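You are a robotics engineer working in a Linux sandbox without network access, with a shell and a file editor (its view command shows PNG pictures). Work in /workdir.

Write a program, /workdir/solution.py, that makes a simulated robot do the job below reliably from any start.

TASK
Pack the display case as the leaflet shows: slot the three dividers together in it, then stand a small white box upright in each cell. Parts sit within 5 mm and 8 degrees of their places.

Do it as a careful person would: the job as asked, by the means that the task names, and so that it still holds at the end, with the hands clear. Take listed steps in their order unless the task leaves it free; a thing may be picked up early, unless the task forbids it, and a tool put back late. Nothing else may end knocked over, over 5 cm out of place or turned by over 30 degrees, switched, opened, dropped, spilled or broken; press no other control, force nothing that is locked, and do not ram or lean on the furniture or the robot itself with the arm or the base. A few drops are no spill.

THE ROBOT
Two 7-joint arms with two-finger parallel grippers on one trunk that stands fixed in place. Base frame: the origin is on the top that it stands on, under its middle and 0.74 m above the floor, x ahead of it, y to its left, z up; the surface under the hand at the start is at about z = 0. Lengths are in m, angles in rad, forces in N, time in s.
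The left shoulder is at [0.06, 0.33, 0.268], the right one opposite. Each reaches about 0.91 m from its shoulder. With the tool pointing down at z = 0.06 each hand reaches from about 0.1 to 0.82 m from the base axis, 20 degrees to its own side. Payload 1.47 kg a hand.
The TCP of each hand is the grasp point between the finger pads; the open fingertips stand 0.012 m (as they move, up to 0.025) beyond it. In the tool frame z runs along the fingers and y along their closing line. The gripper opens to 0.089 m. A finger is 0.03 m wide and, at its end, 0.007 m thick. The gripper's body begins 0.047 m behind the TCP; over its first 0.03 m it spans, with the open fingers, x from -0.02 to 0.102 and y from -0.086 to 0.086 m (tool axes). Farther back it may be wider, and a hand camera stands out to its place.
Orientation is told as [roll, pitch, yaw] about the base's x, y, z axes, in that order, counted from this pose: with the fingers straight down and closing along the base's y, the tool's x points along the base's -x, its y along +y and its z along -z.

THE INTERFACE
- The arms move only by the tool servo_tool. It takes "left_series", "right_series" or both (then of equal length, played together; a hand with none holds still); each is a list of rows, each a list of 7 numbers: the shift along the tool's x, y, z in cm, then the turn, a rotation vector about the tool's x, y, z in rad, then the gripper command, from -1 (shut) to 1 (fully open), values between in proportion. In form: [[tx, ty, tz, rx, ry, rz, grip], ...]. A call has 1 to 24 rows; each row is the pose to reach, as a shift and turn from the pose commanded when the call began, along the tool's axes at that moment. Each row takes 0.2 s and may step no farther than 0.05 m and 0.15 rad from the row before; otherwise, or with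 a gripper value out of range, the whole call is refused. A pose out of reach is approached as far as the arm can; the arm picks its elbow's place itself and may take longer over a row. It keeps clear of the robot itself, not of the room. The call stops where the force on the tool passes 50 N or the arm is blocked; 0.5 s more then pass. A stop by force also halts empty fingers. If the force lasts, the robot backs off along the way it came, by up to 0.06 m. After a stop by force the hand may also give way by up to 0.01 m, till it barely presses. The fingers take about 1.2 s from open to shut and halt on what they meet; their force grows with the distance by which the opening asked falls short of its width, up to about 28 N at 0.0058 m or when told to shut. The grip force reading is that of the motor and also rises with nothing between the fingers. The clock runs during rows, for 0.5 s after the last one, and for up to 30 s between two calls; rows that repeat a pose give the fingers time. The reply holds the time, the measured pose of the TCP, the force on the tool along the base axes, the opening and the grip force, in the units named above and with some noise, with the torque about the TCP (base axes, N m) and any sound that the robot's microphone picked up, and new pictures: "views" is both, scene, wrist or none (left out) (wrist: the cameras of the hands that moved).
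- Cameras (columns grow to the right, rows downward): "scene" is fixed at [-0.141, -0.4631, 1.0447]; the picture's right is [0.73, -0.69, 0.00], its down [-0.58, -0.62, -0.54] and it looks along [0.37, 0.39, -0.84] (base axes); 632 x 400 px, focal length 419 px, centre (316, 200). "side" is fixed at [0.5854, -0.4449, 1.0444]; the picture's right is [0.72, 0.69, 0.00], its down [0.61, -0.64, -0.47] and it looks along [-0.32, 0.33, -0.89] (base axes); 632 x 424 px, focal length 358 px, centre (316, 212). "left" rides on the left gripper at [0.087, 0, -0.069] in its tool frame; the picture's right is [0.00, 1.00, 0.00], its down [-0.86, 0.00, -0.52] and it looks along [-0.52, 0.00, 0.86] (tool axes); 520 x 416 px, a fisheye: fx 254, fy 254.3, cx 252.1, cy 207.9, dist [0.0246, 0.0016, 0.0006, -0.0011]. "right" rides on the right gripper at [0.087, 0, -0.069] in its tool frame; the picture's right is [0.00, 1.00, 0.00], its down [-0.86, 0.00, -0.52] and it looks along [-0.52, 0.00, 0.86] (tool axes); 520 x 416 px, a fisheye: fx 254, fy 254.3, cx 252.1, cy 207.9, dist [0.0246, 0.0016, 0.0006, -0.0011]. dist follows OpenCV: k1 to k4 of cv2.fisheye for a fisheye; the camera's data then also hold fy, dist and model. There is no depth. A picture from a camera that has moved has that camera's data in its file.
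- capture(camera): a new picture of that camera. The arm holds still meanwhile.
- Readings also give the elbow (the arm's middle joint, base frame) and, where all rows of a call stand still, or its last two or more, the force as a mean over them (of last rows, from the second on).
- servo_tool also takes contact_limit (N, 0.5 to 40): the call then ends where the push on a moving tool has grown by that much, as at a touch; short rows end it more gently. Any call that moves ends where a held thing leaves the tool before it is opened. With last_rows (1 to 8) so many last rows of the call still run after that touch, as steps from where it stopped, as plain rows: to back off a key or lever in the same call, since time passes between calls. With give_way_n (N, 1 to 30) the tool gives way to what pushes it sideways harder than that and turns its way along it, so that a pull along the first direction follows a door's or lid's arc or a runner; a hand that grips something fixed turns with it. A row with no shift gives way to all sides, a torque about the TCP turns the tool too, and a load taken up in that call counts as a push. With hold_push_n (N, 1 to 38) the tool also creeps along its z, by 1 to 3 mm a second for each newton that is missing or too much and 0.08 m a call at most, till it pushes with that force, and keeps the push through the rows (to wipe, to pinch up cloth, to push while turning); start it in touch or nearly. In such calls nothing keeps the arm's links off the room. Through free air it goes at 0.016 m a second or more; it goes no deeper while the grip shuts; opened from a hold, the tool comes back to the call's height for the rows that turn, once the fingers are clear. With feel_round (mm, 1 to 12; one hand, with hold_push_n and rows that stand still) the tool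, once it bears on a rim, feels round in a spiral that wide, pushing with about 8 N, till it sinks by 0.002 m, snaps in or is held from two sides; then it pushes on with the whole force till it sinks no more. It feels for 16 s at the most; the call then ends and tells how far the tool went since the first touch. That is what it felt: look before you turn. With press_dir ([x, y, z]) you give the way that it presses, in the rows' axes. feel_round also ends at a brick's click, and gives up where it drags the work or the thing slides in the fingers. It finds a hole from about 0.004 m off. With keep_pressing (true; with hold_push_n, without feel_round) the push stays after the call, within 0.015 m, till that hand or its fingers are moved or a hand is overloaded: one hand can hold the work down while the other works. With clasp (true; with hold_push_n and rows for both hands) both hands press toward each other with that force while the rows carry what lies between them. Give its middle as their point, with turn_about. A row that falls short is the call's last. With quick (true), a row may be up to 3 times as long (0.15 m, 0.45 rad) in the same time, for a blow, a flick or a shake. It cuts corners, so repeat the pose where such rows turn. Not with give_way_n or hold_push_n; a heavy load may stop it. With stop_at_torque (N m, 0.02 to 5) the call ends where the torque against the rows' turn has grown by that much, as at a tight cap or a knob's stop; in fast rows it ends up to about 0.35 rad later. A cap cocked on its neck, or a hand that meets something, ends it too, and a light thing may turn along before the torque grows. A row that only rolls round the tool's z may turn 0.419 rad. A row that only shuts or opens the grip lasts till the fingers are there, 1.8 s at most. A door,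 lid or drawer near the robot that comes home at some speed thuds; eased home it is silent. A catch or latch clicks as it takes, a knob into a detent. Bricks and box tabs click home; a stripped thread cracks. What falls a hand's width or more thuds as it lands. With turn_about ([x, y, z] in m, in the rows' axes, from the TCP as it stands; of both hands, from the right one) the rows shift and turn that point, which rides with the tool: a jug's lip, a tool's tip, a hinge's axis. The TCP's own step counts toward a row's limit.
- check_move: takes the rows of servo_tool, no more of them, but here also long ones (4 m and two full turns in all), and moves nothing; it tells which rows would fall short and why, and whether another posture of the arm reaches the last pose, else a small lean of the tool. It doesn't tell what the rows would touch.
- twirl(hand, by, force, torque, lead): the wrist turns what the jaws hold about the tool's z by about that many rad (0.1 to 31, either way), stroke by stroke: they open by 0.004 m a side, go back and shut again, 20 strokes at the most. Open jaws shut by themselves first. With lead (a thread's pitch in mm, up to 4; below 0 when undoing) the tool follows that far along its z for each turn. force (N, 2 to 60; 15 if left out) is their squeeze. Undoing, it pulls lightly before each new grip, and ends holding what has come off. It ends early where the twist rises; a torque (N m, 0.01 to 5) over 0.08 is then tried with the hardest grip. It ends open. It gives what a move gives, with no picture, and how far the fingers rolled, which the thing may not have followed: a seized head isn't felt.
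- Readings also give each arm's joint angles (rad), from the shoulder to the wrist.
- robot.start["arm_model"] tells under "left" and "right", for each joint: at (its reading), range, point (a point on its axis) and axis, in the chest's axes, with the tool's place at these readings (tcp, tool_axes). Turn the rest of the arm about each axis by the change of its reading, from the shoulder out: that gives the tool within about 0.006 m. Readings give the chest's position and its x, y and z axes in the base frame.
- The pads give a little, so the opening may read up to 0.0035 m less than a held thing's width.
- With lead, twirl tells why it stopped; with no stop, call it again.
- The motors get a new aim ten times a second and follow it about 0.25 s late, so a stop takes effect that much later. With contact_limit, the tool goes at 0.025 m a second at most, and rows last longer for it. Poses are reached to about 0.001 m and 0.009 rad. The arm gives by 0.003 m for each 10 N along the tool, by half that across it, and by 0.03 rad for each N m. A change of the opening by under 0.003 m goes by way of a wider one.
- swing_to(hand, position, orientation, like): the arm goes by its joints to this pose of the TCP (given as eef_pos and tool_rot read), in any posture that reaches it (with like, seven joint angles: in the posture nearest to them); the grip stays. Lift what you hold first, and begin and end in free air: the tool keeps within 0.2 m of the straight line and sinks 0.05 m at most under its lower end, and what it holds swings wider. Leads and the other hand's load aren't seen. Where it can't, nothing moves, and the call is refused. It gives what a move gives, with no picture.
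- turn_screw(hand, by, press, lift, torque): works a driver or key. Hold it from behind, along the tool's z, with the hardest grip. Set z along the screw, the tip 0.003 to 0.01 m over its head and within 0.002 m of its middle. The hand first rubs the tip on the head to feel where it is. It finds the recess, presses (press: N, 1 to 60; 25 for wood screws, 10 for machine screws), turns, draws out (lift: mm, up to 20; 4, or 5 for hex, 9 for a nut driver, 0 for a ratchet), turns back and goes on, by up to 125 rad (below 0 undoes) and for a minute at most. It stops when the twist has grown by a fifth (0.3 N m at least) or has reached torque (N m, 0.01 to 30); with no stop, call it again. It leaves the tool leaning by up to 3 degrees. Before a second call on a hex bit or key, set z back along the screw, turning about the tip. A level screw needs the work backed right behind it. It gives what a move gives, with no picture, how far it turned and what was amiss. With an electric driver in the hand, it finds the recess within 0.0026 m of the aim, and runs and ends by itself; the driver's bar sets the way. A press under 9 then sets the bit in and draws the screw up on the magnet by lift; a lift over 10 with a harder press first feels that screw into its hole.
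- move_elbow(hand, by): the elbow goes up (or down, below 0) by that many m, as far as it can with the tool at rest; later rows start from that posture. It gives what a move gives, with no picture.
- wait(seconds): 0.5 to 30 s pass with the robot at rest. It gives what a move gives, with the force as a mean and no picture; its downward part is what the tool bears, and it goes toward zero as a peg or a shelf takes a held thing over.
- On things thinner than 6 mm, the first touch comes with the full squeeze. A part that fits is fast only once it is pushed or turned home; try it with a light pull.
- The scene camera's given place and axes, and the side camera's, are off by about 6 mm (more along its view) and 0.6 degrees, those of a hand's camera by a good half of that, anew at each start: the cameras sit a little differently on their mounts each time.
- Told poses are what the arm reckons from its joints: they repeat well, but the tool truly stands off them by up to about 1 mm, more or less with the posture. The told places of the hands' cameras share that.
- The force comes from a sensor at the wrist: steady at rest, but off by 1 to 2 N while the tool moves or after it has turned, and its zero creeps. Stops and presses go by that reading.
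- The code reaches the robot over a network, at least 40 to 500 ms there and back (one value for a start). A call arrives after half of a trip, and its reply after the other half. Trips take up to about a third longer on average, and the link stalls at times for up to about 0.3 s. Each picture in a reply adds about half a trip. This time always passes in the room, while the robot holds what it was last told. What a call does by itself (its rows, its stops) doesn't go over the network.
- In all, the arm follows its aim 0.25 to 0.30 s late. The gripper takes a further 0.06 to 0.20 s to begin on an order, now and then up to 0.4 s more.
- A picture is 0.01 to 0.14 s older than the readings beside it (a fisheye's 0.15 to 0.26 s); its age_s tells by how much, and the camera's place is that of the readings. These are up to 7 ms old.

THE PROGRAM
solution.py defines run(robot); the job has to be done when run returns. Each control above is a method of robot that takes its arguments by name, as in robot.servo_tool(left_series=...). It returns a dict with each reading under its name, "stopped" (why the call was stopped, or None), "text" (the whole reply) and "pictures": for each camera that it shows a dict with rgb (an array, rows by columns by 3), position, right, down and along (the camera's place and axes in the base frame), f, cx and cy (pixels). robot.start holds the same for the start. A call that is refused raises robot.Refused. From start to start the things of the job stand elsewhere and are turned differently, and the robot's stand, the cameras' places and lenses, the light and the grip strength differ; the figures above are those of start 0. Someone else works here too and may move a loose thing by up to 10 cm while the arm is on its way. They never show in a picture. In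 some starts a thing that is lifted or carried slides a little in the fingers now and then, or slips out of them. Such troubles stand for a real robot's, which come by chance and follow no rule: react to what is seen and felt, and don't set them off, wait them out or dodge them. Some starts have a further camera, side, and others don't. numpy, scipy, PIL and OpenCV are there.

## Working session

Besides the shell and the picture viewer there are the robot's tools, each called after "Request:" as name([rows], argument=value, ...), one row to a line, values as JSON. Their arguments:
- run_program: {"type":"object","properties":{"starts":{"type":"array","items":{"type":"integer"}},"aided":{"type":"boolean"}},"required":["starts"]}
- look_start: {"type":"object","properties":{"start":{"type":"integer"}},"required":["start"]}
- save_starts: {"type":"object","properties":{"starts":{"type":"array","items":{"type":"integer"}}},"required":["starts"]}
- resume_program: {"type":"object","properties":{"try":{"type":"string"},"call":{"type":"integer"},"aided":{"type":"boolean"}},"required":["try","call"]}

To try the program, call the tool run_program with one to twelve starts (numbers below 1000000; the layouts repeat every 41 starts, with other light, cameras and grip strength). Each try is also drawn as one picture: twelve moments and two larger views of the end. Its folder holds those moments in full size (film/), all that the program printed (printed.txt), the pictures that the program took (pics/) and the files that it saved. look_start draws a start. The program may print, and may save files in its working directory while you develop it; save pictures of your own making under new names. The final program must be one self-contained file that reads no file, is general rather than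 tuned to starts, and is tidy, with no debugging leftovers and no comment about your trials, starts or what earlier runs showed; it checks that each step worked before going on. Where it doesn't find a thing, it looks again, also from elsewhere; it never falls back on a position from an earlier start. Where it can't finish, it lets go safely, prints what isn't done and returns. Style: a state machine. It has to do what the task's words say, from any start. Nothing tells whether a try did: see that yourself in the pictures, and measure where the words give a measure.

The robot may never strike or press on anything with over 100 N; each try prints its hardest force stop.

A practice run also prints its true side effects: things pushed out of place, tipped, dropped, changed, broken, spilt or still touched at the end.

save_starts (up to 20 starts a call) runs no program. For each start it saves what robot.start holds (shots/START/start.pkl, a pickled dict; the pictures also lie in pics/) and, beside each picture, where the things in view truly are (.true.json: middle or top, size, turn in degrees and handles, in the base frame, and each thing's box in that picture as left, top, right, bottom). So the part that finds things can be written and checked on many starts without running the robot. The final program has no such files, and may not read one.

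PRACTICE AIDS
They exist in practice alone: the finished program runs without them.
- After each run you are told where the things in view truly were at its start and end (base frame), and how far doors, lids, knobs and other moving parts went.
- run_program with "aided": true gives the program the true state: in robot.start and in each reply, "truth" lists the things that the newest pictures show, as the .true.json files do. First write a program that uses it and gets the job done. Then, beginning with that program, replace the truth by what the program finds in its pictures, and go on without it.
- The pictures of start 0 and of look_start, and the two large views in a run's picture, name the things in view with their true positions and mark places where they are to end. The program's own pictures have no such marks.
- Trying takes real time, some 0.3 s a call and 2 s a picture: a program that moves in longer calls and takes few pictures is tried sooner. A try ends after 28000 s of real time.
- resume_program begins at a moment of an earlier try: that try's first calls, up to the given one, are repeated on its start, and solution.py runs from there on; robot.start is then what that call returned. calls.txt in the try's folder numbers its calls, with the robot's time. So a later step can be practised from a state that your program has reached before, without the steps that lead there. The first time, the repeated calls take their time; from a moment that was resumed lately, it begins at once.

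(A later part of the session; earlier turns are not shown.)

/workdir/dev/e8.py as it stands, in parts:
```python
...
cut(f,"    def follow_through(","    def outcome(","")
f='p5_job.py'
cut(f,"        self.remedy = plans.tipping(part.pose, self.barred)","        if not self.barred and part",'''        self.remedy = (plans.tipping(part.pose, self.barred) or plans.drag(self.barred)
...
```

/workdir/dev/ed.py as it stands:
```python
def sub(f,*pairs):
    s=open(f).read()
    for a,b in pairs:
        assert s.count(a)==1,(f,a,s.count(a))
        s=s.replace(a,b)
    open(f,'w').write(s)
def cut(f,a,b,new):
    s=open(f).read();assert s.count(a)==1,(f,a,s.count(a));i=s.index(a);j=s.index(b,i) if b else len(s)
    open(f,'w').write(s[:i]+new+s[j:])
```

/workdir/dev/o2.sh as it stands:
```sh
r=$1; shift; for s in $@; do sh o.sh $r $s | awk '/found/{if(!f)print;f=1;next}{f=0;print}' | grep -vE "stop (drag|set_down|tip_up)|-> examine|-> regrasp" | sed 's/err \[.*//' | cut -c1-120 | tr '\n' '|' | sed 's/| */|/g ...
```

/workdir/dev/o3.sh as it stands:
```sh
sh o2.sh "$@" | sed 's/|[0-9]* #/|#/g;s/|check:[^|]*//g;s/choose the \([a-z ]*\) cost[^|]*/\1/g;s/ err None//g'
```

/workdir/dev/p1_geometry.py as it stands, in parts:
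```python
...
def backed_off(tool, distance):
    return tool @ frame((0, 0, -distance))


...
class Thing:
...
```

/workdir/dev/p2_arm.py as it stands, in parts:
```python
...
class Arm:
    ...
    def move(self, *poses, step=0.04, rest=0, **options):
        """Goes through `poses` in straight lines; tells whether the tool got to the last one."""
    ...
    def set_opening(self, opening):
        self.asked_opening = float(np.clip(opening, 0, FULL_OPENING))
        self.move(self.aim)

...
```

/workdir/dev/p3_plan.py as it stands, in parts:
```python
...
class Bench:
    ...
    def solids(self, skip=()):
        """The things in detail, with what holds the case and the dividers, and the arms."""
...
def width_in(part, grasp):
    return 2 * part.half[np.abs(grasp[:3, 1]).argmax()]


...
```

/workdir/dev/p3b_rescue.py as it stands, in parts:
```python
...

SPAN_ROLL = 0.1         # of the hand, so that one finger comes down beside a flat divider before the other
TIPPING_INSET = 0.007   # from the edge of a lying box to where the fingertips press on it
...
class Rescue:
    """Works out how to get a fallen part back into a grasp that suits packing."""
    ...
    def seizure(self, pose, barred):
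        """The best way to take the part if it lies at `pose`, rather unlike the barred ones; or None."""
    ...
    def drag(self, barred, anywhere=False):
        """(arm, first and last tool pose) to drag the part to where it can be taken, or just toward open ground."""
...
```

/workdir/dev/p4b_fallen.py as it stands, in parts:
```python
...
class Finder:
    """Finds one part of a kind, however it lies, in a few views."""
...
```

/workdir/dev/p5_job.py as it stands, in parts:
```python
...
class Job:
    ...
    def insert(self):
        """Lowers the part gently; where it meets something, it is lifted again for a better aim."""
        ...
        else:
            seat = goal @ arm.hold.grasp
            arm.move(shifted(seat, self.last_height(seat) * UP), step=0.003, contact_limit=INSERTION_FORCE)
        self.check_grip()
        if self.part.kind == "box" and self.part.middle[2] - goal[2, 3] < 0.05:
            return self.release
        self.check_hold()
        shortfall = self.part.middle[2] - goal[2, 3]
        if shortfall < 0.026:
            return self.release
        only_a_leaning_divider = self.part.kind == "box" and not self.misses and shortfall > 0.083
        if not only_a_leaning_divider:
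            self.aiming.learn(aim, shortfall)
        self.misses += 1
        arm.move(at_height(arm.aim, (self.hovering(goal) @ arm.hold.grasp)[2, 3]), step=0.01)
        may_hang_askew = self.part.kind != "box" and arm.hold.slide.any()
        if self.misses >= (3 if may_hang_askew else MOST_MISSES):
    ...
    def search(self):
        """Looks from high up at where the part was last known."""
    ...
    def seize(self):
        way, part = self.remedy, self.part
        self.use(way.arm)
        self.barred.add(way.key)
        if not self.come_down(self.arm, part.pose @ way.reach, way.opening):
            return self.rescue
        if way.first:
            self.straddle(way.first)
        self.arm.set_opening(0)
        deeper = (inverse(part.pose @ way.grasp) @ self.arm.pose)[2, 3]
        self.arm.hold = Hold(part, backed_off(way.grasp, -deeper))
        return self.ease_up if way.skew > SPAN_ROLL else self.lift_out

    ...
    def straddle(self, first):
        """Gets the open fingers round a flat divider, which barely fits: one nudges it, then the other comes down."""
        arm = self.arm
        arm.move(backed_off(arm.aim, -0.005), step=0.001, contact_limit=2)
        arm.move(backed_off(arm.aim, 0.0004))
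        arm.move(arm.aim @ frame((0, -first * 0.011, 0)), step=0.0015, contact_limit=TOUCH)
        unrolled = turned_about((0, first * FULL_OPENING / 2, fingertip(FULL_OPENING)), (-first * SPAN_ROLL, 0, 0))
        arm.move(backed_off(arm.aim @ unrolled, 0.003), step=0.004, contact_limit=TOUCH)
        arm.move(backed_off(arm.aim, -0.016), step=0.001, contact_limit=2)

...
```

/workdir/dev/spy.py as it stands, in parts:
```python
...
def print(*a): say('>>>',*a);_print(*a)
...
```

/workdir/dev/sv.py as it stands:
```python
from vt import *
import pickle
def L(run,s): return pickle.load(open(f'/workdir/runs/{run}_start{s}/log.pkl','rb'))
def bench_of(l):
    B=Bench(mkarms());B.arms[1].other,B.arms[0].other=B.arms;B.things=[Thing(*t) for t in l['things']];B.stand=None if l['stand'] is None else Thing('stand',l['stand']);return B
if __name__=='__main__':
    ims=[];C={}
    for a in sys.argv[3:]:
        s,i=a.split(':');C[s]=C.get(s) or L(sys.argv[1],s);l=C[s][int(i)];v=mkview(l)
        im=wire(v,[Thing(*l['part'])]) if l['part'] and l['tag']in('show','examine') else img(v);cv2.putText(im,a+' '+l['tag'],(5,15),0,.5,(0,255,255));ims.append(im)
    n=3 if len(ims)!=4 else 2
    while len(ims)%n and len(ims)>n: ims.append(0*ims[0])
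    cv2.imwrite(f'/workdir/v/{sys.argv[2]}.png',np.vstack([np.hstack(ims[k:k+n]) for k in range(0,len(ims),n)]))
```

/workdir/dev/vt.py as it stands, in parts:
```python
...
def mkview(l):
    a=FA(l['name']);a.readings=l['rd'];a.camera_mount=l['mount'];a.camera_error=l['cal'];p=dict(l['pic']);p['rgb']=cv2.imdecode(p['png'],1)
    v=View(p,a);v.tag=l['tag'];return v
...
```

```bash
cd /workdir/dev; python sv.py 038 a 127:23 127:45 129:26 129:58 132:30 136:36; cat p4b_fallen.py
```

```text
# ------------------------------------------------------------------------------ parts in any pose
# Trial poses are rated by how much they explain of what the known things leave unexplained
# in the views, and are then improved by small random changes.

SLANTS = 8                  # classes of direction for the edges in a picture
BLURS = (7, 3, 1)           # pixels, from the rough search to the fine one
COLOUR_WEIGHTS = (1, 0.6, 0.3)
BAND = (0.017, 0.040)       # the heights of the pink band on a box's two faces


def edge_maps(rgb):
    """For each slant, how clearly (0 to 1) each pixel lies on the crest of an edge with that slant."""
    shade = cv2.GaussianBlur(np.log(rgb + 12), (0, 0), 1.1)
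    gradients = (cv2.Sobel(shade, -1, 1, 0) + 1j * cv2.Sobel(shade, -1, 0, 1)) / 8
    gradient = np.sqrt(np.mean(gradients ** 2, axis=-1))
    size, angle = np.abs(gradient), np.angle(gradient)
    rows, columns = np.indices(size.shape, np.float32)
    beside = [cv2.remap(size, columns + s * np.cos(angle), rows + s * np.sin(angle), cv2.INTER_LINEAR) for s in (-1, 1)]
    crest = ramp(size, 0.008, 0.03) * (size >= np.maximum(*beside))
    return [crest * ramp(np.abs(wrap(angle - np.pi * (k / SLANTS + 0.5), np.pi)), 0.55, 0.25) for k in range(SLANTS)]


class Evidence:
    """What a view shows of a part's colour, and of edges, that the known solids do not account for."""

    def __init__(self, view, kind, solids, case):
        self.view, rays = view, view.rays()
        solids = solids + [Thing("arm", frame(ball[:3]), size=(1.8 * ball[3],) * 3) for ball in view.robot_balls]
        self.depth, owners, sketch = self.draw(rays, view.eye, solids)
        x, y, _ = np.moveaxis(view.eye + rays * self.depth[..., None], -1, 0)
        beyond = (x < BENCH_FRONT) | (x > case.middle[0] + BOARD_BEHIND_CASE) | (np.abs(y - case.middle[1]) > BENCH_BESIDE_CASE)
        shown = cv2.erode((view.clear > 1.5).astype(np.float32), np.ones((7, 7)))
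        self.depth = self.depth * shown
        rgb = view.blurred(1).rgb
        if kind == "box":
            fits = ramp(rgb[..., 2] / rgb[..., 0], 1.17, 1.05) * (1 - brownness(rgb)) * ramp(rgb[..., 0], 35, 55)
            alike = [solid.kind not in (*CARDS, "lining") for solid in solids]
        else:
            fits = brownness(rgb)
            alike = [solid.kind in (*CARDS, "lining", "leaflet") for solid in solids]
        explained = cv2.dilate(np.float32(np.array([*alike, False])[owners] | beyond), np.ones((5, 5)))
        gain = (fits * (1 - 0.85 * explained) - 1.2 * (1 - fits)) * shown
        edges = [seen * shown * (1 - cv2.dilate(known, np.ones((7, 7))))
                 for seen, known in zip(edge_maps(view.rgb), edge_maps(sketch))]
        near_colour = cv2.dilate(fits, np.ones((7, 7)))
        self.gains = [cv2.GaussianBlur(gain, (0, 0), blur / 2) for blur in BLURS]
        self.edges = [np.float16([np.minimum(cv2.GaussianBlur(edge * near_colour, (0, 0), blur) * 2.5 * blur, 1)
                                  for edge in edges]) for blur in BLURS]

    @staticmethod
    def draw(rays, eye, solids):
        """Along each ray: the distance to the first solid, its number, and a colour for its face."""
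        depth = eye[2] / np.maximum(-rays[..., 2], 0.01)
        owners, sketch = np.full(depth.shape, -1), np.zeros(rays.shape, np.float32)
        palettes = np.exp(np.random.default_rng(0).uniform(3, 7, (len(solids), 3, 3)))
        for number, solid in enumerate(solids):
            way = solid.middle - eye
            near = np.nonzero(rays @ way > np.sqrt(max(way @ way - solid.half @ solid.half, 0)))
            distances, faces = solid.entry(eye, rays[near])
            first = distances < depth[near]
            pixels = tuple(index[first] for index in near)
            depth[pixels], owners[pixels], sketch[pixels] = distances[first], number, palettes[number, faces[first]]
        return depth, owners, sketch

    def cells(self, points):
        """The pixels that show the points, as places, rows and columns, and whether the points are in sight."""
        pixels = self.view.pixels(points)
        columns, rows = np.moveaxis(np.clip(pixels + 0.5, 0, np.array(self.depth.shape[::-1]) - 1).astype(int), -1, 0)
        seen = np.sum((points - self.view.eye) ** 2, axis=-1) < (self.depth[rows, columns] + 0.004) ** 2
        return pixels, rows, columns, seen & (rows > 0)

    def rate(self, shape, poses, level):
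        """How well the part's bulk and its edges agree with the view, for each of the poses."""
        axes, middles = poses[:, :3, :3], poses[:, None, :3, 3]
        bulk, tails, heads = (points @ np.swapaxes(axes, 1, 2) + middles for points in (shape.bulk, shape.tails, shape.heads))
        eyes = (self.view.eye - middles) @ axes
        _, rows, columns, seen = self.cells(bulk)
        colour = (self.gains[level][rows, columns] * seen).mean(axis=1) * (0.15 + np.abs(unit(eyes[:, 0])) @ shape.areas)
        pixels, rows, columns, seen = self.cells(tails)
        way = self.view.pixels(heads) - pixels
        slants = np.rint(np.arctan2(way[..., 1], way[..., 0]) * SLANTS / np.pi).astype(int) % SLANTS
        seen &= ((eyes - shape.tails) * shape.sides).max(axis=-1) > 0
        return COLOUR_WEIGHTS[level] * colour + 1.5 * (self.edges[level][slants, rows, columns] * seen).mean(axis=1, dtype=float)


class Shape:
    """Points in a part's bulk, and short pieces of its edges with the sides from which they show."""

    def __init__(self, kind, spacing):
        x, y, z = self.half = np.array(SIZES[kind]) / 2 - (kind == "box") * BOX_ROUNDING / 2
        self.areas = np.array([y * z, x * z, x * y]) / (x * z)
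        counts = np.ceil(self.half / spacing * 1.4).astype(int)
        self.bulk = lattice(*[(np.arange(count) + 0.5) / count * 2 - 1 for count in counts]) * self.half
        if kind == "box":
            corners = lattice((-x, x), (-y, y), (-z, z))
            lines = [(a, b) for a, b in itertools.combinations(corners, 2) if np.sum(a != b) == 1]
        else:
            low = x if kind == "long divider" else x - TAB
            lines = [(-x, z, x, z), (-low, -z, low, -z)]
            lines += [line for s in (-1, 1) for line in ((s * x, z, s * x, 0), (s * low, 0, s * low, -z))]
            lines += 2 * ([(0, 0, 0, -z)] if kind == "long divider" else [(s, 0, s, z) for s in (-ROW_PITCH / 2, ROW_PITCH / 2)])
            lines = [((a, side, b), (c, side, d)) for a, b, c, d in lines for side in (-y, y)]
        marks = [mark for start, end in lines for mark in marks_along(None, start, end, spacing)]
        self.tails = np.array([mark.middle for mark in marks])
        self.heads = self.tails + 0.002 * np.array([mark.along for mark in marks])
        self.sides = np.sign(self.tails) * np.isclose(np.abs(self.tails), self.half) * (1 if kind == "box" else (0, 1, 0))


class Finder:
    """Finds one part of a kind, however it lies, in a few views."""

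    def __init__(self, kind, views, solids, case):
        self.kind, self.random = kind, np.random.default_rng(len(views))
        self.evidence = [Evidence(view, kind, solids, case) for view in views]
        self.shapes = [Shape(kind, spacing) for spacing in (0.04, 0.028, 0.012)]

    def rate(self, poses, level):
        return np.concatenate([np.mean([each.rate(self.shapes[level], chunk, level) for each in self.evidence], axis=0)
                               for chunk in np.array_split(poses, 1 + len(poses) // 2000)])

    def guesses(self, count):
        """Poses at rest round the spots where the views agree on something unexplained."""
        spots = lattice(np.arange(-0.05, 0.75, 0.02), np.arange(-0.9, 0.9, 0.02), np.arange(0.005, 0.17, 0.02))
        votes = np.zeros(len(spots))
        for each in self.evidence:
            _, rows, columns, seen = each.cells(spots)
            votes += seen * (np.maximum(each.gains[0][rows, columns], -0.5) + each.edges[0][:, rows, columns].max(axis=0))
        spots = self.random.choice(spots[np.argsort(-votes)[:250]], count)
        turns = Rotation.from_quat(self.random.normal(size=(count, 4))).as_euler("ZXY")
        flat = self.random.random(count) < 0.25
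        turns[flat, 1:] = np.round(turns[flat, 1:] / (np.pi / 2)) * np.pi / 2
        poses = frames(spots, Rotation.from_euler("ZXY", turns).as_rotvec())
        half = self.shapes[0].half
        poses = poses @ frames(self.random.uniform(-0.6, 0.6, (count, 3)) * half, np.zeros((count, 3)))
        lowest = np.abs(poses[:, 2, :3]) @ half
        poses[:, 2, 3] = np.clip(poses[:, 2, 3], lowest, lowest + 0.12)
        return poses

    def climb(self, poses, level, keep, rounds, tries):
        """Improves the `keep` best of the poses by slides along, and turns about, the part's edges."""
        half, scores = self.shapes[0].half, self.rate(poses, level)
        best = np.argsort(-scores)[:keep]
        poses, scores = poses[best], scores[best]
        count = len(poses) * tries
        for stride in np.geomspace(0.004, 0.0008, rounds) * BLURS[level]:
            moves = self.random.normal(0, stride, (count, 6)) * (self.random.random((count, 6)) < 0.35)
            pivots = self.random.integers(-1, 2, (count, 3)) * half
            changes = frames(pivots + moves[:, :3], moves[:, 3:] / (0.07, 0.12, 0.12)) @ frames(-pivots, 0 * pivots)
            trials = np.repeat(poses, tries, axis=0) @ changes
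            results = self.rate(trials, level)
            winners = results.reshape(-1, tries).argmax(axis=1) + tries * np.arange(len(poses))
            better = results[winners] > scores
            poses[better], scores[better] = trials[winners[better]], results[winners[better]]
        return poses[np.argsort(-scores)]

    def either_way(self, poses):
        return np.concatenate([poses, poses @ frame(rotvec=(np.pi, 0, 0))])

    def search(self):
        """The best pose anywhere in the views, and its rating."""
        poses = self.climb(self.guesses(24000), 0, 600, 8, 6)
        return self.refine(self.climb(poses, 0, 160, 14, 8))

    def refine(self, poses):
        """The best pose near the given ones, and its rating."""
        poses = self.climb(self.either_way(poses), 1, 100, 16, 10)
        return self.polish(self.climb(self.either_way(poses), 2, 6, 16, 16))

    def polish(self, poses):
        pose = self.climb(poses, 2, 1, 12, 60)[0]
        if self.kind == "box":
            pose = max((pose @ quarter_turn(count) for count in range(4)), key=self.band)
        return pose, self.rate(pose[None], 2)[0]

    def band(self, pose):
        """How much pinker a box at `pose` is where its band would be than lower down; in doubt it stands upright."""
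        total = 0.6 * pose[2, 2]
        for each, side in itertools.product(self.evidence, (-1, 1)):
            points = lattice(np.linspace(-0.045, 0.045, 10), [side * SIZES["box"][1] / 2], np.linspace(*BAND, 4))
            points = carry(pose, [points, points * (1, 1, -1)])
            upper, lower = pinkness(each.view.sample(points)[0])
            facing = max(0, side * unit(each.view.eye - points[0].mean(axis=0)) @ pose[:3, 1])
            total += facing * np.sum(np.clip(upper - lower, -0.15, 0.15) * each.cells(points)[3].all(axis=0))
        return total
```

View /workdir/v/a.png

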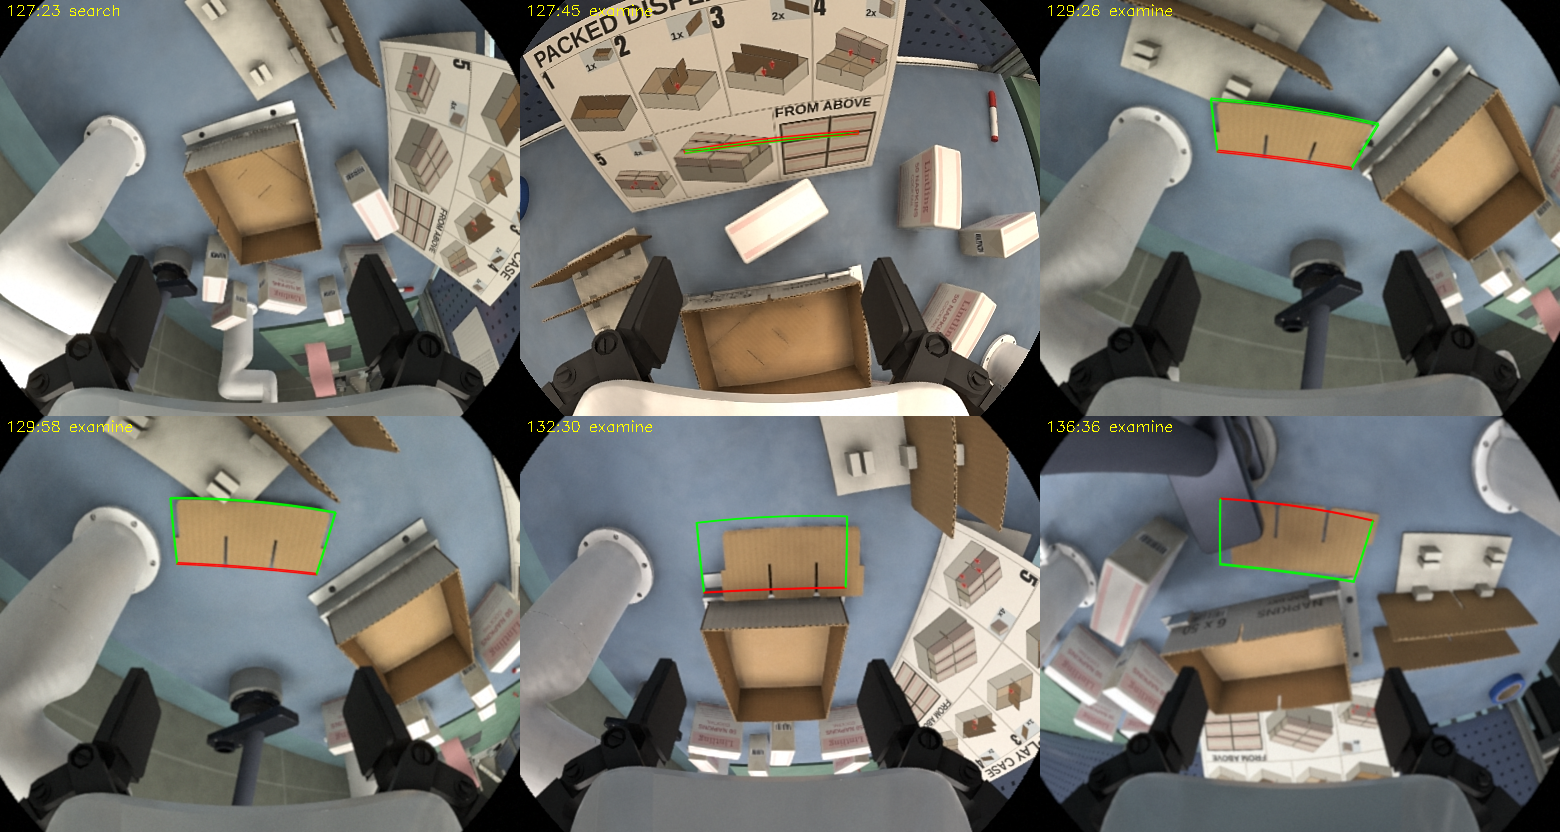

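```bash
cd /workdir/dev; cat > o4.sh <<'EOF'
sh o3.sh "$@" | sed 's/|stop [a-z_]* row [0-9]* ([a-z ]*): the held[^|]*/|SLIP/g;s/|stop [^|]*//g;s/found [a-z]* divider/fd/g;s/ suits [A-Za-z]*//g;s/|#[0-9]* seize [a-z]* -> [a-z_]*//g;s/rescue //g;s/>>> Setback: the [a-z ]* is not in the fingers, which stand/NIF/g;s/ mm apart//g;s/|#[0-9]* regrasp [a-z]* -> show//g;s/|HEARD thud//g;s/DROP[^|]*/DROP/g;s/ divider//g;s/ first / f/g;s/ cost / c/g;s/ slant / s/g;s/|corrected[^|]*//g;s/PUSHED[^|]*/PUSHED/g'
EOF
sh o4.sh 038 124 | rev | cut -c1-1500 | rev | cut -c1-1100; sh o4.sh 038 138 | sed 's/\(.*\)DROP/DROP/' | cut -c1-600; grep -B3 -A3 -m1 "50 N\|passed\|blocked" ../runs/038_start138/out.txt | cut -c1-140;  sh o4.sh 038 148 | cut -c1-800
```

```text
DROP|fd 0.70 [ 226. -205. 89.] tilt 89|#82 seize right f-1 c2.6 s0.1 at [ 0. -9. 0.]|NIF 53|fd 0.28 [ 187. -228. 33.] tilt 142|#89 seize left f0 c2.5 s0.4 at [110. 0. -38.5]|fd 0.60 [330. 27. 300.] tilt 179|#91 show left -> hand_over|#91 hand_over right -> show|#91 show right -> level|>>> Setback: the left arm cannot get out of the way|#91 show right -> level|>>> Setback: the left arm cannot get out of the way|#91 show right -> level|>>> Setback: the left arm cannot get out of the way|#91 show right -> level|>>> Setback: the left arm cannot get out of the way|#91 show right -> level|>>> Setbac
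990 #82 examine right -> judge
990 #82 rescue seize right first -1 cost 2.6 slant 0.1 at [ 0. -9.  0.] suits False
   stop seize row 16 (right hand): the force on the tool change [ 231.7 -202.6   91.4] F [-0.1, -0.1, 0.6]
   stop seize row 1 (right hand): the force on the tool passed  [ 220.6 -201.6  100.7] F [-1.6, -0.8, 3.2]
1033 #82 seize right -> lift_out
>>> Setback: the long divider is not in the fingers, which stand 53 mm apart
   stop recover row 1 (right hand): the force on the tool passed  [ 207.9 -201.4  104.3] F [-2.6, -0.1, 2.4]
== 148|#16 short left|DROP|fd 0.31 [339. 270. 83.] tilt 136|#27 examine left -> take_stock|#35 find_parts ['short'] [('ca', 286, 250), ('le', 614, 303), ('lo', 336, 549), ('lo', 389, 517), ('bo', 285|fd 0.32 [288. 512. 59.] tilt 10|#39 examine left -> take_stock|#47 find_parts ['short'] [('ca', 286, 250), ('le', 614, 303), ('lo', 336, 549), ('lo', 389, 517), ('bo', 285|fd 0.46 [287. 509. 56.] tilt 6|#51 seize left f0 c0.3 s0.1 at [50. -0. 38.5]|fd 0.56 [332. 32. 297.] tilt 2|#53 show left -> hand_over|#53 hand_over left -> lay_aside|#53 lay_aside left -> search|fd 0.75 [421. 282. 5.] tilt 85|#60 drag |F 1.8 6.3|fd 0.78 [425. 280. 8.] tilt 82|#64 drag |F 2.5 6.0|fd 0.77 [425. 279. 9.] tilt 81|#68 drag |F 2.7 6.8|fd 0.85 [456. 323. 1.] tilt 89|#72 drag |F 2.6 6.7|fd 0.85 [480. 309. 1.] tilt bash: rev: command not found
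bash: rev: command not found
```

```bash
cd /workdir/dev; sh o4.sh 038 124 | sed 's/\(.*\)DROP/DROP/' | cut -c1-900; python sv.py 038 a 148:22 148:49 138:80 138:87; python -c "
import cv2;a=cv2.imread('/workdir/v/a.png');cv2.imwrite('/workdir/v/a.png',cv2.resize(a,None,fx=.85,fy=.85,interpolation=cv2.INTER_AREA))"
```

```text
DROP|fd 0.62 [269. 90. 26.] tilt 56|#109 seize right f0 c3.2 s1.0 at [117.9 0. 37.7]|#109 ease_up right -> lift_out|fd 0.65 [324. -25. 297.] tilt 54|#111 show right -> hand_over|#111 hand_over left -> show|fd 0.52 [330. 29. 301.] tilt 1|#113 show left -> level|hold #117 -0.20 [ 0.2 -0.1 0.1 0.8 -0.2]|>>> Setback: the long has slid in the fingers|fd 0.62 [333. 29. 293.] tilt 17|#119 show left -> level|hold #122 0.94 [ 1.1 -0.1 0.4 1.4 -0.1]|hold #123 -0.10 [ 1.1 -0.1 0.4 1.4 -0.1]|>>> Setback: the long has slid in the fingers|fd 0.60 [336. 33. 294.] tilt 36|#125 show left -> hand_over|#125 hand_over right -> show|fd 0.62 [329. -29. 300.] tilt 23|#127 show right -> level|hold #131 0.92 [ 2.2 -0. -1. 8.4 -0. ]|miss [0. 0.] 60.4|miss [-2.5 0. ] 64.9|hold #133 0.93 [ 3.2 -0.1 -1. 7. 0.1]|miss [2.5 0. ] 27.3|>>> Setback: the near long does not go in|fd 0.47 [345. -60. 208.] tilt 21|#135 show r
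```

View /workdir/v/a.png

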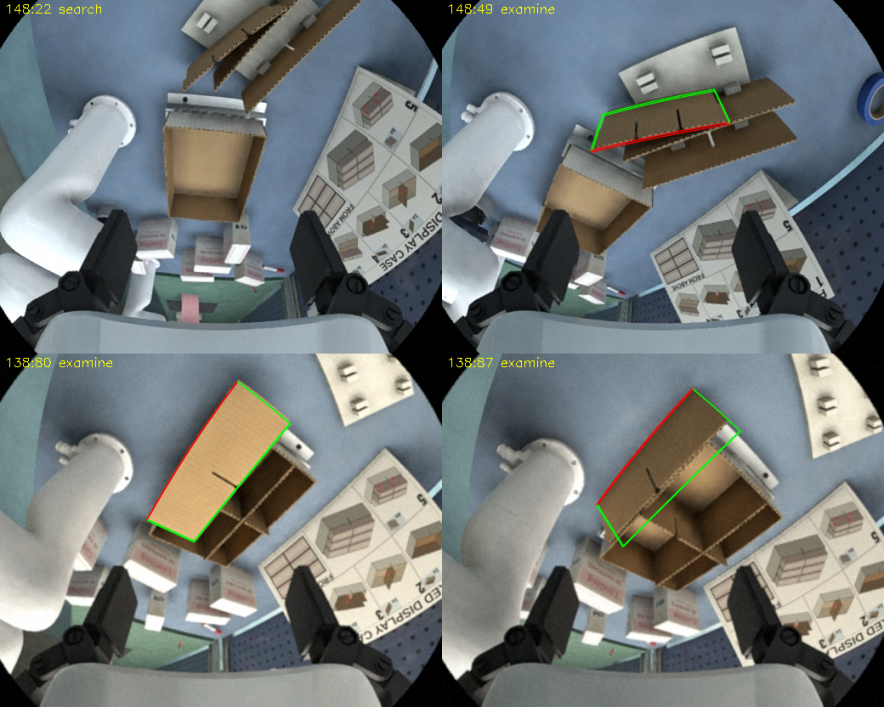

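```bash
cd /workdir/dev; grep -n "def drag" -A42 p3b_rescue.py; grep "stop drag" ../runs/038_start132/out.txt | cut -c68-130 | head -6
```

```text
246:    def drag(self, barred, anywhere=False):
247-        """(arm, first and last tool pose) to drag the part to where it can be taken, or just toward open ground."""
248-        part, options = self.part, []
249-        skin = self.skin_at(part.pose)
250-        snug = min(0.004, self.gap(skin) - 0.0005)
251-        for angle in np.arange(0, 2 * np.pi, np.pi / 6):
252-            for count in range(1, 49):
253-                shift = 0.005 * count * np.array([np.cos(angle), np.sin(angle), 0])
254-                toward_the_edge = shift[0] < -0.001 and part.middle[0] + shift[0] < 0.05
255-                if toward_the_edge or self.gap(skin + (*shift, 0)) < (snug if count < 4 else max(snug, 0.001)):
256-                    break
257-                if count in (6, 12, 20, 32, 48):
258-                    options.append((count + 20 * np.linalg.norm(part.middle[:2] + shift[:2] - OPEN_GROUND), shift))
259-        shifts = [shift for _, shift in sorted(options, key=first_of) if spot_of(shifted(part.pose, shift)) not in barred]
260-        helpful = (shift for shift in shifts
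261-                   if any(plan(shifted(part.pose, 0.9 * shift), barred) for plan in (self.tipping, self.seizure)))
262-        inward = sorted(shifts, key=lambda shift: np.linalg.norm(part.middle[:2] + shift[:2] - OPEN_GROUND))
263-        return next(filter(None, map(self.stroke, inward if anywhere else helpful)), None)
264-
265-    def stroke(self, shift):
266-        """(arm, first and last tool pose) to move the part by `shift` with the shut fingers on its upper face."""
267-        part, options = self.part, []
268-        face = np.abs(part.pose[2, :3] / part.half).argmax()
269-        middle = part.middle + part.pose[:3, face] * np.sign(part.pose[2, face]) * part.half[face]
270-        for share, heading in itertools.product((0, -0.5, 0.5), np.arange(0, 2 * np.pi, np.pi / 3)):
271-            start = tool_pose(middle + share * part.half[0] * part.pose[:3, 0] + fingertip(0) * UP, heading)
272-            path = [*way_in(start)[:2], shifted(start, 0.003 * UP), shifted(start, shift + 0.003 * UP)]
273-            if not (share and options) and np.isfinite(self.tightness([*path, way_in(path[-1])[0]], 0)):
274-                cost, arm = self.easiest_arm([path[0], path[-1]])
275-                options += [(cost, (arm, start, shifted(start, shift)))] if np.isfinite(cost) else []
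276-        return min(options, key=first_of, default=(0, None))[1]
277-
.9 317.8  47.3] F [-0.1, 0.4, 0.6]
.6 318.   47.2] F [0.2, 0.1, 0.4]
.5 317.2  47.1] F [0.2, 0.3, 0.4]
.  317.3  47.4] F [-0.5, -0.2, 1.5]
.4 318.1  47.2] F [-0.1, 0.4, 1.2]
.8 318.   47.4] F [-0.1, 0.2, 0.6]
```

```bash
cd /workdir/dev; cat > t_m1.py <<'EOF'
from sv import *
# what the rescue planner makes of logged fallen parts: args run start:idx (idx = a picture after the part was measured)
def bench2(l):
    B=bench_of(l)
    return B
if __name__=='__main__':
  for a in sys.argv[2:]:
    s,i=a.split(':');Lg=L(sys.argv[1],s);i=int(i);l=Lg[i];B=bench_of(l);V=[mkview(m) for m in Lg[i-3:i+1]]
    p=Thing(*l['part'],astray=True);B.things.append(p);p.pose,r=Finder(p.kind,V,B.solids([p]),B.case).search()
    R=Rescue(B,p);t=time.time();w=R.seizure(p.pose,());d=None if w else R.drag(())
    print(a,(p.middle*1e3).round(),round(r,2),w and (w.arm.name,w.first),d and (d[0].name,((d[2]-d[1])[:2,3]*1e3).round()),round(time.time()-t))
EOF
OMP_NUM_THREADS=1 python t_m1.py 038 132:28 132:32 136:34 129:61; grep -n "def solids" -A32 p3_plan.py; grep -n "def room" -A14 p3_plan.py
```

```text
132:28 [313. 317.  16.] 0.71 None None 9
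132:32 [312. 318.  15.] 0.72 None None 13
136:34 [126.  66.   2.] 0.89 None None 0
129:61 [196. 219.   7.] 0.86 None None 1
47:    def solids(self, skip=()):
48-        """The things in detail, with what holds the case and the dividers, and the arms."""
49-        def block(kind, owner, middle, size):
50-            return Thing(kind, at_height(owner, 0) @ frame(middle), size=size)
51-
52-        case, (length, width, height) = self.case.pose, SIZES["case"]
53-        solids = [thing for thing in self.things if thing not in (*skip, self.case)]
54-        solids.append(block("lining", case, (0, 0, CARD / 2), (length - CARD, width - CARD, CARD)))
55-        for s in (-1, 1):
56-            for kind, inset in (("wall", CARD / 2), ("lining", 3 * CARD / 2)):
57-                solids += [block(kind, case, (s * (length - inset) / 2, 0, height / 2), (CARD / 2, width - inset, height)),
58-                           block(kind, case, (0, s * (width - inset) / 2, height / 2), (length - inset, CARD / 2, height))]
59-            solids += [block("bracket", case, (s * (length / 2 + 0.004), 0, 0.015), (0.006, width + 0.012, 0.03)),
60-                       block("bracket", case, (s * (length / 2 + 0.016), 0, 0.002), (0.03, width + 0.012, 0.004))]
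61-        if self.stand:
62-            solids.append(block("plate", self.stand.pose, (0, 0, STAND_FLOOR / 2), SIZES["plate"]))
63-            solids += [block("jaws", self.stand.pose, (x, y, 0.015), (0.024, 0.024, 0.03))
64-                       for x in (-0.055, 0.055) for _, y in STAND_SLOTS]
65-        return solids + [block("flange", frame(arm.shoulder), (0, 0, 0.006), (0.11, 0.11, 0.012)) for arm in self.arms]
66-
67-    def room(self, balls, skip=()):
68-        """The least gap between the balls and the bench, its back board, the things and the mast."""
69-        points, radii = balls[:, :3], balls[:, 3]
70-        gaps = [points[:, 2]] + [thing.distance(points) for thing in self.things if thing not in skip]
71-        if self.case:
72-            gaps.append(self.case.middle[0] + BOARD_BEHIND_CASE - points[:, 0])
73-        return min([ball_gap(balls, MAST)] + [(gap - radii).min() for gap in gaps])
74-
75-    def leeway(self, arm, pose, joints, opening, other, load=None, skip=()):
76-        """The least gap round the arm, its hand and its load (balls in the tool frame); `other` is the other arm."""
77-        links = arm.link_balls(joints)
78-        hand = placed_balls(pose, hand_balls(opening))
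79-        moving = np.r_[links[3:], hand]
67:    def room(self, balls, skip=()):
68-        """The least gap between the balls and the bench, its back board, the things and the mast."""
69-        points, radii = balls[:, :3], balls[:, 3]
70-        gaps = [points[:, 2]] + [thing.distance(points) for thing in self.things if thing not in skip]
71-        if self.case:
72-            gaps.append(self.case.middle[0] + BOARD_BEHIND_CASE - points[:, 0])
73-        return min([ball_gap(balls, MAST)] + [(gap - radii).min() for gap in gaps])
74-
75-    def leeway(self, arm, pose, joints, opening, other, load=None, skip=()):
76-        """The least gap round the arm, its hand and its load (balls in the tool frame); `other` is the other arm."""
77-        links = arm.link_balls(joints)
78-        hand = placed_balls(pose, hand_balls(opening))
79-        moving = np.r_[links[3:], hand]
80-        gap = min(self.room(moving, skip), ball_gap(moving, other) - 0.018, ball_gap(hand, links[:6]) - 0.014)
81-        if load is not None:
```

```bash
cd /workdir/dev; cat > t_m2.py <<'EOF'
import sys,glob,re
# outcome of each seizure in the logs: args run numbers
rows=[]
for r in sys.argv[1:]:
  for f in glob.glob(f'/workdir/runs/{r}_start*/out.txt'):
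    L=open(f).read().split('\n');fd=None
    for i,l in enumerate(L):
        m=re.search(r'found (.*) (\d\.\d\d) \[(.*)\] tilt (\d+)',l)
        if m: fd=m
        m=re.search(r'#(\d+) rescue seize \w+ first (-?\d)',l)
        if m and 'div' in fd[1]:
            nxt=next((x for x in L[i+1:] if 'Setback' in x or 'lift_out' in x.split('->')[0] and '->' in x),'')
            res='ok' if 'regrasp' in nxt else (re.search(r'stand (\d+)',nxt) or [0,'met'])[1]+f'@{r}/{f.split("start")[1][:-8]}:{m[1]}'
            rows.append((m[2]!='0',int(float(fd[3].split()[2])),abs(int(fd[4])-90),res))
for span in(True,False): print('span' if span else 'pinch',*[f'{z}/{t}:{r}' for s,z,t,r in sorted(rows) if s==span and (span or r!='ok')],'| ok',sum(s==span and r=='ok' for s,z,t,r in rows))
EOF
python t_m2.py 034 035 036 038; grep -n "def skin_at" -A8 p3b_rescue.py
```

```text
span 1/1:10@038/148:96 2/0:ok 2/0:ok 17/20:0@038/129:49 19/22:46@038/129:28 22/5:54@038/129:42 24/3:55@038/129:35 43/4:ok 45/5:ok 45/7:ok 45/14:62@038/145:40 59/8:ok 82/0:ok 82/0:ok 88/0:38@038/150:86 89/1:ok 89/2:53@038/138:82 89/2:ok 90/0:ok 91/0:42@038/157:66 91/0:ok 91/2:ok 92/2:ok 92/2:ok 92/4:ok 93/0:66@038/147:111 93/1:55@038/157:92 93/1:ok 93/1:ok 94/1:63@038/147:118 | ok 18
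pinch 103/19:0@038/127:146 105/7:0@038/127:61 105/13:0@038/127:80 106/9:0@038/127:101 107/1:0@038/127:177 107/12:0@038/127:108 107/12:0@038/127:139 107/13:0@038/127:40 109/5:0@038/127:94 110/5:0@038/127:47 112/9:0@038/127:54 141/7:0@038/127:87 | ok 39
242:    def skin_at(self, pose):
243-        """Balls of no size on the part, a little above `pose`."""
244-        return placed_balls(shifted(pose, 0.008 * UP), load_balls(self.part, np.eye(4)))
245-
246-    def drag(self, barred, anywhere=False):
247-        """(arm, first and last tool pose) to drag the part to where it can be taken, or just toward open ground."""
248-        part, options = self.part, []
249-        skin = self.skin_at(part.pose)
250-        snug = min(0.004, self.gap(skin) - 0.0005)
```

```bash
cd /workdir/dev; cat > /tmp/e.py <<'EOF'
import sys; sys.path.insert(0,'/workdir/dev')
from ed import *
sub('p3b_rescue.py',('SPAN_ROLL = 0.1         #','SPAN_ROLL = 0.14        #'))
sub('p5_job.py',
('''        arm.move(backed_off(arm.aim, -0.005), step=0.001, contact_limit=2)
        arm.move(backed_off(arm.aim, 0.0004))
''','''        arm.move(backed_off(arm.aim, -0.009), step=0.0008, contact_limit=2)
        arm.move(backed_off(arm.aim, 0.0006))
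'''),
('''            self.straddle(way.first)
        self.arm.set_opening(0)
''','''            self.straddle(way.first)
        self.arm.set_opening(width_in(part, way.grasp) - 0.017)     # if they miss, the fingers catch nothing else
'''),
('''        if shortfall < 0.026:''','''        if shortfall < min(self.aiming.ledges.min() - 0.009, 0.033):'''))
EOF
python /tmp/e.py; grep -A12 "#91 hand_over" ../runs/038_start138/out.txt | cut -c1-190; grep -n "def routes" -A36 p3_plan.py
```

```text
1182 #91 hand_over right -> show
1189 #91 show right -> level
>>> Setback: the left arm cannot get out of the way
1221 #91 recover right -> regrasp
1221 #91 regrasp right -> show
1228 #91 show right -> level
>>> Setback: the left arm cannot get out of the way
1258 #91 recover right -> regrasp
1258 #91 regrasp right -> show
1263 #91 show right -> level
>>> Setback: the left arm cannot get out of the way
1292 #91 recover right -> regrasp
1292 #91 regrasp right -> show
124:    def routes(self, arm, start, end, opening, load=None, skip=()):
125-        """The clear paths from `start` to `end`; those that pass something narrowly come last."""
126-        last, other = arm.elbow_up(end), arm.other.balls()
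127-        if last is None:
128-            return
129-        at_start, at_end = (self.leeway(arm, pose, joints, opening, other, load, skip)
130-                            for pose, joints in ((start, arm.joints), (end, last)))
131-        needed, wanted = np.minimum((0.005, 0.015), min(at_start, at_end) - 0.003)
132-        narrow = []
133-        for path in self.ways(arm, start, end) if at_end > 0 else ():
134-            joints, gap = arm.joints, np.inf
135-            for pose in path:
136-                joints = arm.solve(pose, joints)
137-                if joints is None or abs(joints[6]) > 3.0:
138-                    break
139-                gap = min(gap, self.leeway(arm, pose, joints, opening, other, load, skip))
140-                if gap < needed:
141-                    break
142-            else:
143-                if gap < wanted:
144-                    narrow.append((-gap, path))
145-                else:
146-                    yield path
147-        yield from (path for _, path in sorted(narrow, key=first_of))
148-
149-    def column_cost(self, arm, part, grasp, pose, opening, skip):
150-        """What it costs to hold `part` at `pose` and straight above it, up to carrying height."""
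151-        low = pose @ grasp
152-        high = lifted(part, pose) @ grasp
153-        cost = arm.strain(low) + arm.strain(high)
154-        if not np.isfinite(cost):
155-            return np.inf
156-        gap = np.inf
157-        for share in (0, 0.5, 1):
158-            tool = between(low, high, share)
159-            joints = arm.elbow_up(tool)
160-            if joints is None:
```

```bash
cd /workdir/dev; grep -n "def ways" -A24 p3_plan.py; grep -n "def meeting" -A26 p3b_rescue.py; ls ../runs/038_start138/film | tail -3; tail -2 ../runs/038_start138/calls.txt | cut -c1-200
```

```text
95:    def ways(self, arm, start, end):
96-        """Paths from `start` to `end`, shortest first; each turns the hand the way its wrist allows."""
97-        a, b = start[:3, 3], end[:3, 3]
98-        headings = []
99-        for pose in (start, end):
100-            nominal = arm.azimuth(pose[:3, 3]) + arm.span_and_roll(pose)[1]
101-            headings.append(nominal + wrap(heading_of(pose) - nominal))
102-        tilts = [inverse(upright(pose[:3, 3], heading_of(pose))) @ pose for pose in (start, end)]
103-        z = (a[2] + b[2]) / 2
104-        vias = [[]] + [[(x, (a[1] + b[1]) / 2, z)] for x in (0.2, 0.27, 0.34, 0.41)]
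105-        vias += [[(x, a[1], a[2]), (x, b[1], b[2])] for x in (0.27, 0.34, 0.41)]
106-        vias += [[(b[0], a[1], z)], [(a[0], b[1], z)]]
107-        for radius in (0.27, 0.34, 0.44):
108-            angles = np.linspace(arm.azimuth(a), arm.azimuth(b), 4)
109-            vias.append([(*(arm.shoulder[:2] + radius * np.array([np.cos(t), np.sin(t)])), z) for t in angles])
110-        for top in (max(a[2], b[2]), 0.36):
111-            vias.append([(*a[:2], max(a[2], top)), (*b[:2], max(b[2], top))])
112-        lines = [np.array([a, *via, b]) for via in vias]
113-        lengths = [np.r_[0, np.cumsum(np.linalg.norm(np.diff(line, axis=0), axis=1) + 1e-6)] for line in lines]
114-        for line, length in sorted(zip(lines, lengths), key=lambda pair: pair[1][-1]):
115-            for window in ((0, 1), (0.3, 0.7), (0.5, 1), (0, 0.5)):
116-                turning = np.hypot(headings[1] - headings[0], apart(*tilts)[1]) / (window[1] - window[0])
117-                path = []
118-                for share in np.linspace(0, 1, 2 + int(max(length[-1] / 0.04, turning / 0.13)))[1:]:
119-                    position = [np.interp(share * length[-1], length, axis) for axis in line.T]
185:    def meeting(self, giver, given, taken):
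186-        """The pose in mid-air at which both arms best reach their grasps on the part, or None."""
187-        wrists = [backed_off(grasp, WRIST_LENGTH)[:3, 3] for grasp in (given, taken)]
188-        left = giver.side * unit(wrists[0] - wrists[1])
189-        ahead = unit(np.cross(left, wrists[0] + wrists[1] + 1e-4))
190-        level = np.eye(4)
191-        level[:3, :3] = ahead, left, np.cross(ahead, left)
192-        options = []
193-        for x, pitch, yaw in itertools.product((0.33, 0.27), np.arange(-3, 3.1, 0.4), (0, -0.35, 0.35)):
194-            pose = upright((x, 0, 0.37), yaw) @ frame(rotvec=(0, pitch, 0)) @ level
195-            tools = {giver: pose @ given, giver.other: pose @ taken}
196-            options.append((sum(slant_of(tool) - 0.5 * tool[0, 2] for tool in tools.values()) + abs(yaw), pose, tools))
197-        best, least = None, np.inf
198-        for cost, pose, tools in sorted(options, key=first_of):
199-            if cost < least:
200-                waiting = {arm: backed_off(tool, STANDOFF) for arm, tool in tools.items()}
201-                cost += self.strain(tools) + self.strain(waiting) + self.tightness([*tools.values()] * 2, 0.05)
202-                if cost < least:
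203-                    best, least = pose, cost
204-        return best
205-
206-    def tipping(self, pose, barred, hands=2):
207-        """The best way to tip the box up if it lies on one of its large faces at `pose`, or None."""
208-        if self.part.kind != "box" or abs(pose[2, 1]) < 0.7:
209-            return None
210-        options, side = [], np.sign(pose[2, 1])
211-        for quarter, turn in itertools.product(range(4), (-np.pi / 2, np.pi / 2)):
09_1072s.png
10_1367s.png
11_1558s.png
695 1556.7 s check_move
696 1557.6 s servo_tool
```

```bash
cd /workdir/dev; cut -c1-260 t_dry.py | head -40
```

```text
from vt import *
import pickle
exec(open('p5_job.py').read())
res=pickle.load(open('/workdir/data/fits.pkl','rb'))
class Fake:
    start=FR.start
    class Refused(Exception): pass
    def put(s,a,P,q,w=None):
        ang=Rotation.from_matrix((P@FINGERS_DOWN@HALF_TURN)[:3,:3]).as_euler('xyz')
        r={a.name+'_eef_pos':P[:3,3],a.name+'_tool_rot':ang,a.name+'_joint angles':q,'stopped':None}
        if w is not None: r[a.name+'_width']=w
        return r
    def follow(s,a,rows):
        q=a.joints;P=a.pose;prev=a.aim
        for r in rows:
            T=a.aim@frame(np.array(r[:3])/100,r[3:6]);q2=a.solve(T,q)
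            if q2 is None: return P,q,False
            q,P=q2,T
        return P,q,True
    def servo_tool(s,**k):
        out={}
        for a in J.arms:
            rows=k.get(a.name+'_series')
            if not rows: continue
            assert len(rows)<=24
            R=[np.eye(4)]+[frame(np.array(r[:3])/100,r[3:6]) for r in rows]
            for x,y in zip(R,R[1:]): d,t=apart(x,y);assert d<=.05 and t<=.15,(d,t)
            if TAG[-1]=='set_down' and 'contact_limit' in k:
                rows=[r for r in rows if (a.aim@frame(np.array(r[:3])/100)@inverse(a.hold.grasp))[2,3]>.056] or rows[:1];out['stopped']='x' if len(rows)<24 else None
            st=out.get('stopped');P,q,ok=s.follow(a,rows);w=(rows[-1][6]+1)/2*FULL_OPENING
            if w==0 and (a.hold or (TAG[-1] in('seize','hand_over') or TAG[-1]=='catch' and a is J.arm)): w=a.hold.width if a.hold else width_in(J.part,inverse(J.part.pose)@P)
            out.update(s.put(a,P,q,w))
            out['stopped']=st;out[a.name+'_force']=(0,0,8*('hold_push_n' in k))
            if not ok: TAG.append('SHORT')
            if TAG[-1] in('tip_up','drag') and k.get('contact_limit')==2: out.update(s.put(a,*s.follow(a,rows[:8])[:2],0));out['stopped']='x'
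        return out
    def check_move(s,**k):
        for a in J.arms:
            if a.name+'_series' in k: return {'text':'' if s.follow(a,k[a.name+'_series'])[2] else 'fall short'}
    def swing_to(s,hand,position,orientation,like):
```

View /workdir/runs/038_start138/film/11_1558s.png

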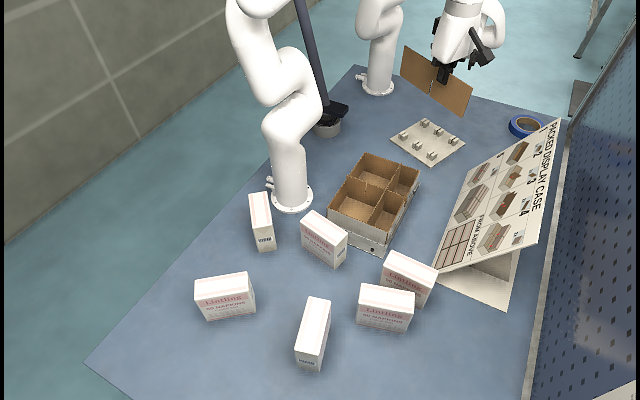

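```bash
cd /workdir/dev; cut -c1-330 t_dry.py | sed -n 41,62p; grep -n "def span_and_roll" -A12 p2_arm.py;  grep -n "def may_swing" -A6 p2_arm.py
```

```text
        a=[a for a in J.arms if a.name==hand][0];return s.put(a,a.skeleton(np.array(like))[2],np.array(like))
class FV: pass
def look(a): TAG.append('.');v=FV();v.tool=a.pose;return v
Arm.look=look;Hold.watch=lambda s,v:None
class FF:
    def search(s): return J.part.pose,1
    def refine(s,p): return J.part.pose,1
Job.finder=lambda s,p,v:FF();Job.remeasure_neighbours=lambda s,v:False
_t=Job.travel
def tr(s,a,e):
    r=_t(s,a,e)
    if not r and TAG[0]!='' and [t for t in TAG if len(t)>2][-1]!='examine': 
        TAG.insert(-1,'x')
        if len(sys.argv)>2:
            q=a.elbow_up(e);h=a.hold;B=s.bench
            print('  fail',TAG[-1],a.name,e[:3,3],'head %.1f slant %.1f'%(heading_of(e),slant_of(e)),np.array(a.span_and_roll(e)),q,end=' ')
            if q is not None:
                hand=placed_balls(e,hand_balls(h.width if h else max(a.opening,a.asked_opening)));L=a.link_balls(q);m=np.r_[L[3:],hand]
                print('room %.3f other %.3f self %.3f'%(B.room(m,[h.part] if h else []),ball_gap(m,a.other.balls())-.018,ball_gap(hand,L[:6])-.014),end=' ')
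                if h: l=placed_balls(e,load_balls(h.part,h.grasp));print('load %.3f %.3f'%(B.room(l,[h.part]),ball_gap(l,np.r_[L,a.other.balls()])),end='')
            print()
            if q is not None and np.isfinite(a.strain(e)):
131:    def span_and_roll(self, pose):
132-        """With the elbow up: the distance from shoulder to wrist, and the camera's turn from outward."""
133-        reach = pose[:3, 3] - WRIST_LENGTH * pose[:3, 2] - self.shoulder
134-        x, y, z = reach @ pose[:3, :3]
135-        return np.hypot(np.hypot(x, y) - WRIST_OFFSET, z), np.arctan2(y, x)
136-
137-    def strain(self, pose):
138-        """0 for an easy pose, growing toward the limits of the arm, infinite beyond them."""
139-        span, roll = self.span_and_roll(pose)
140-        shares = np.array([(span - 0.57) / 0.068, (0.19 - span) / 0.062, (abs(roll) - 2.0) / 0.8])
141-        return np.inf if shares.max() > 1 else np.sum(np.maximum(shares, 0) ** 2)
142-
143-    def elbow_up(self, pose):
217:    def may_swing(self, pose):
218-        """Whether the pose is high and near enough for a swing, whose way is not known exactly."""
219-        near = np.linalg.norm(pose[:2, 3] - self.shoulder[:2]) < 0.46
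220-        aside = self.side * pose[1, 3] > 0.42
221-        return pose[2, 3] > SWING_HEIGHT and near and slant_of(pose) < 0.8 and (aside or self.other.parked)
222-
223-    def swing(self, pose):
```

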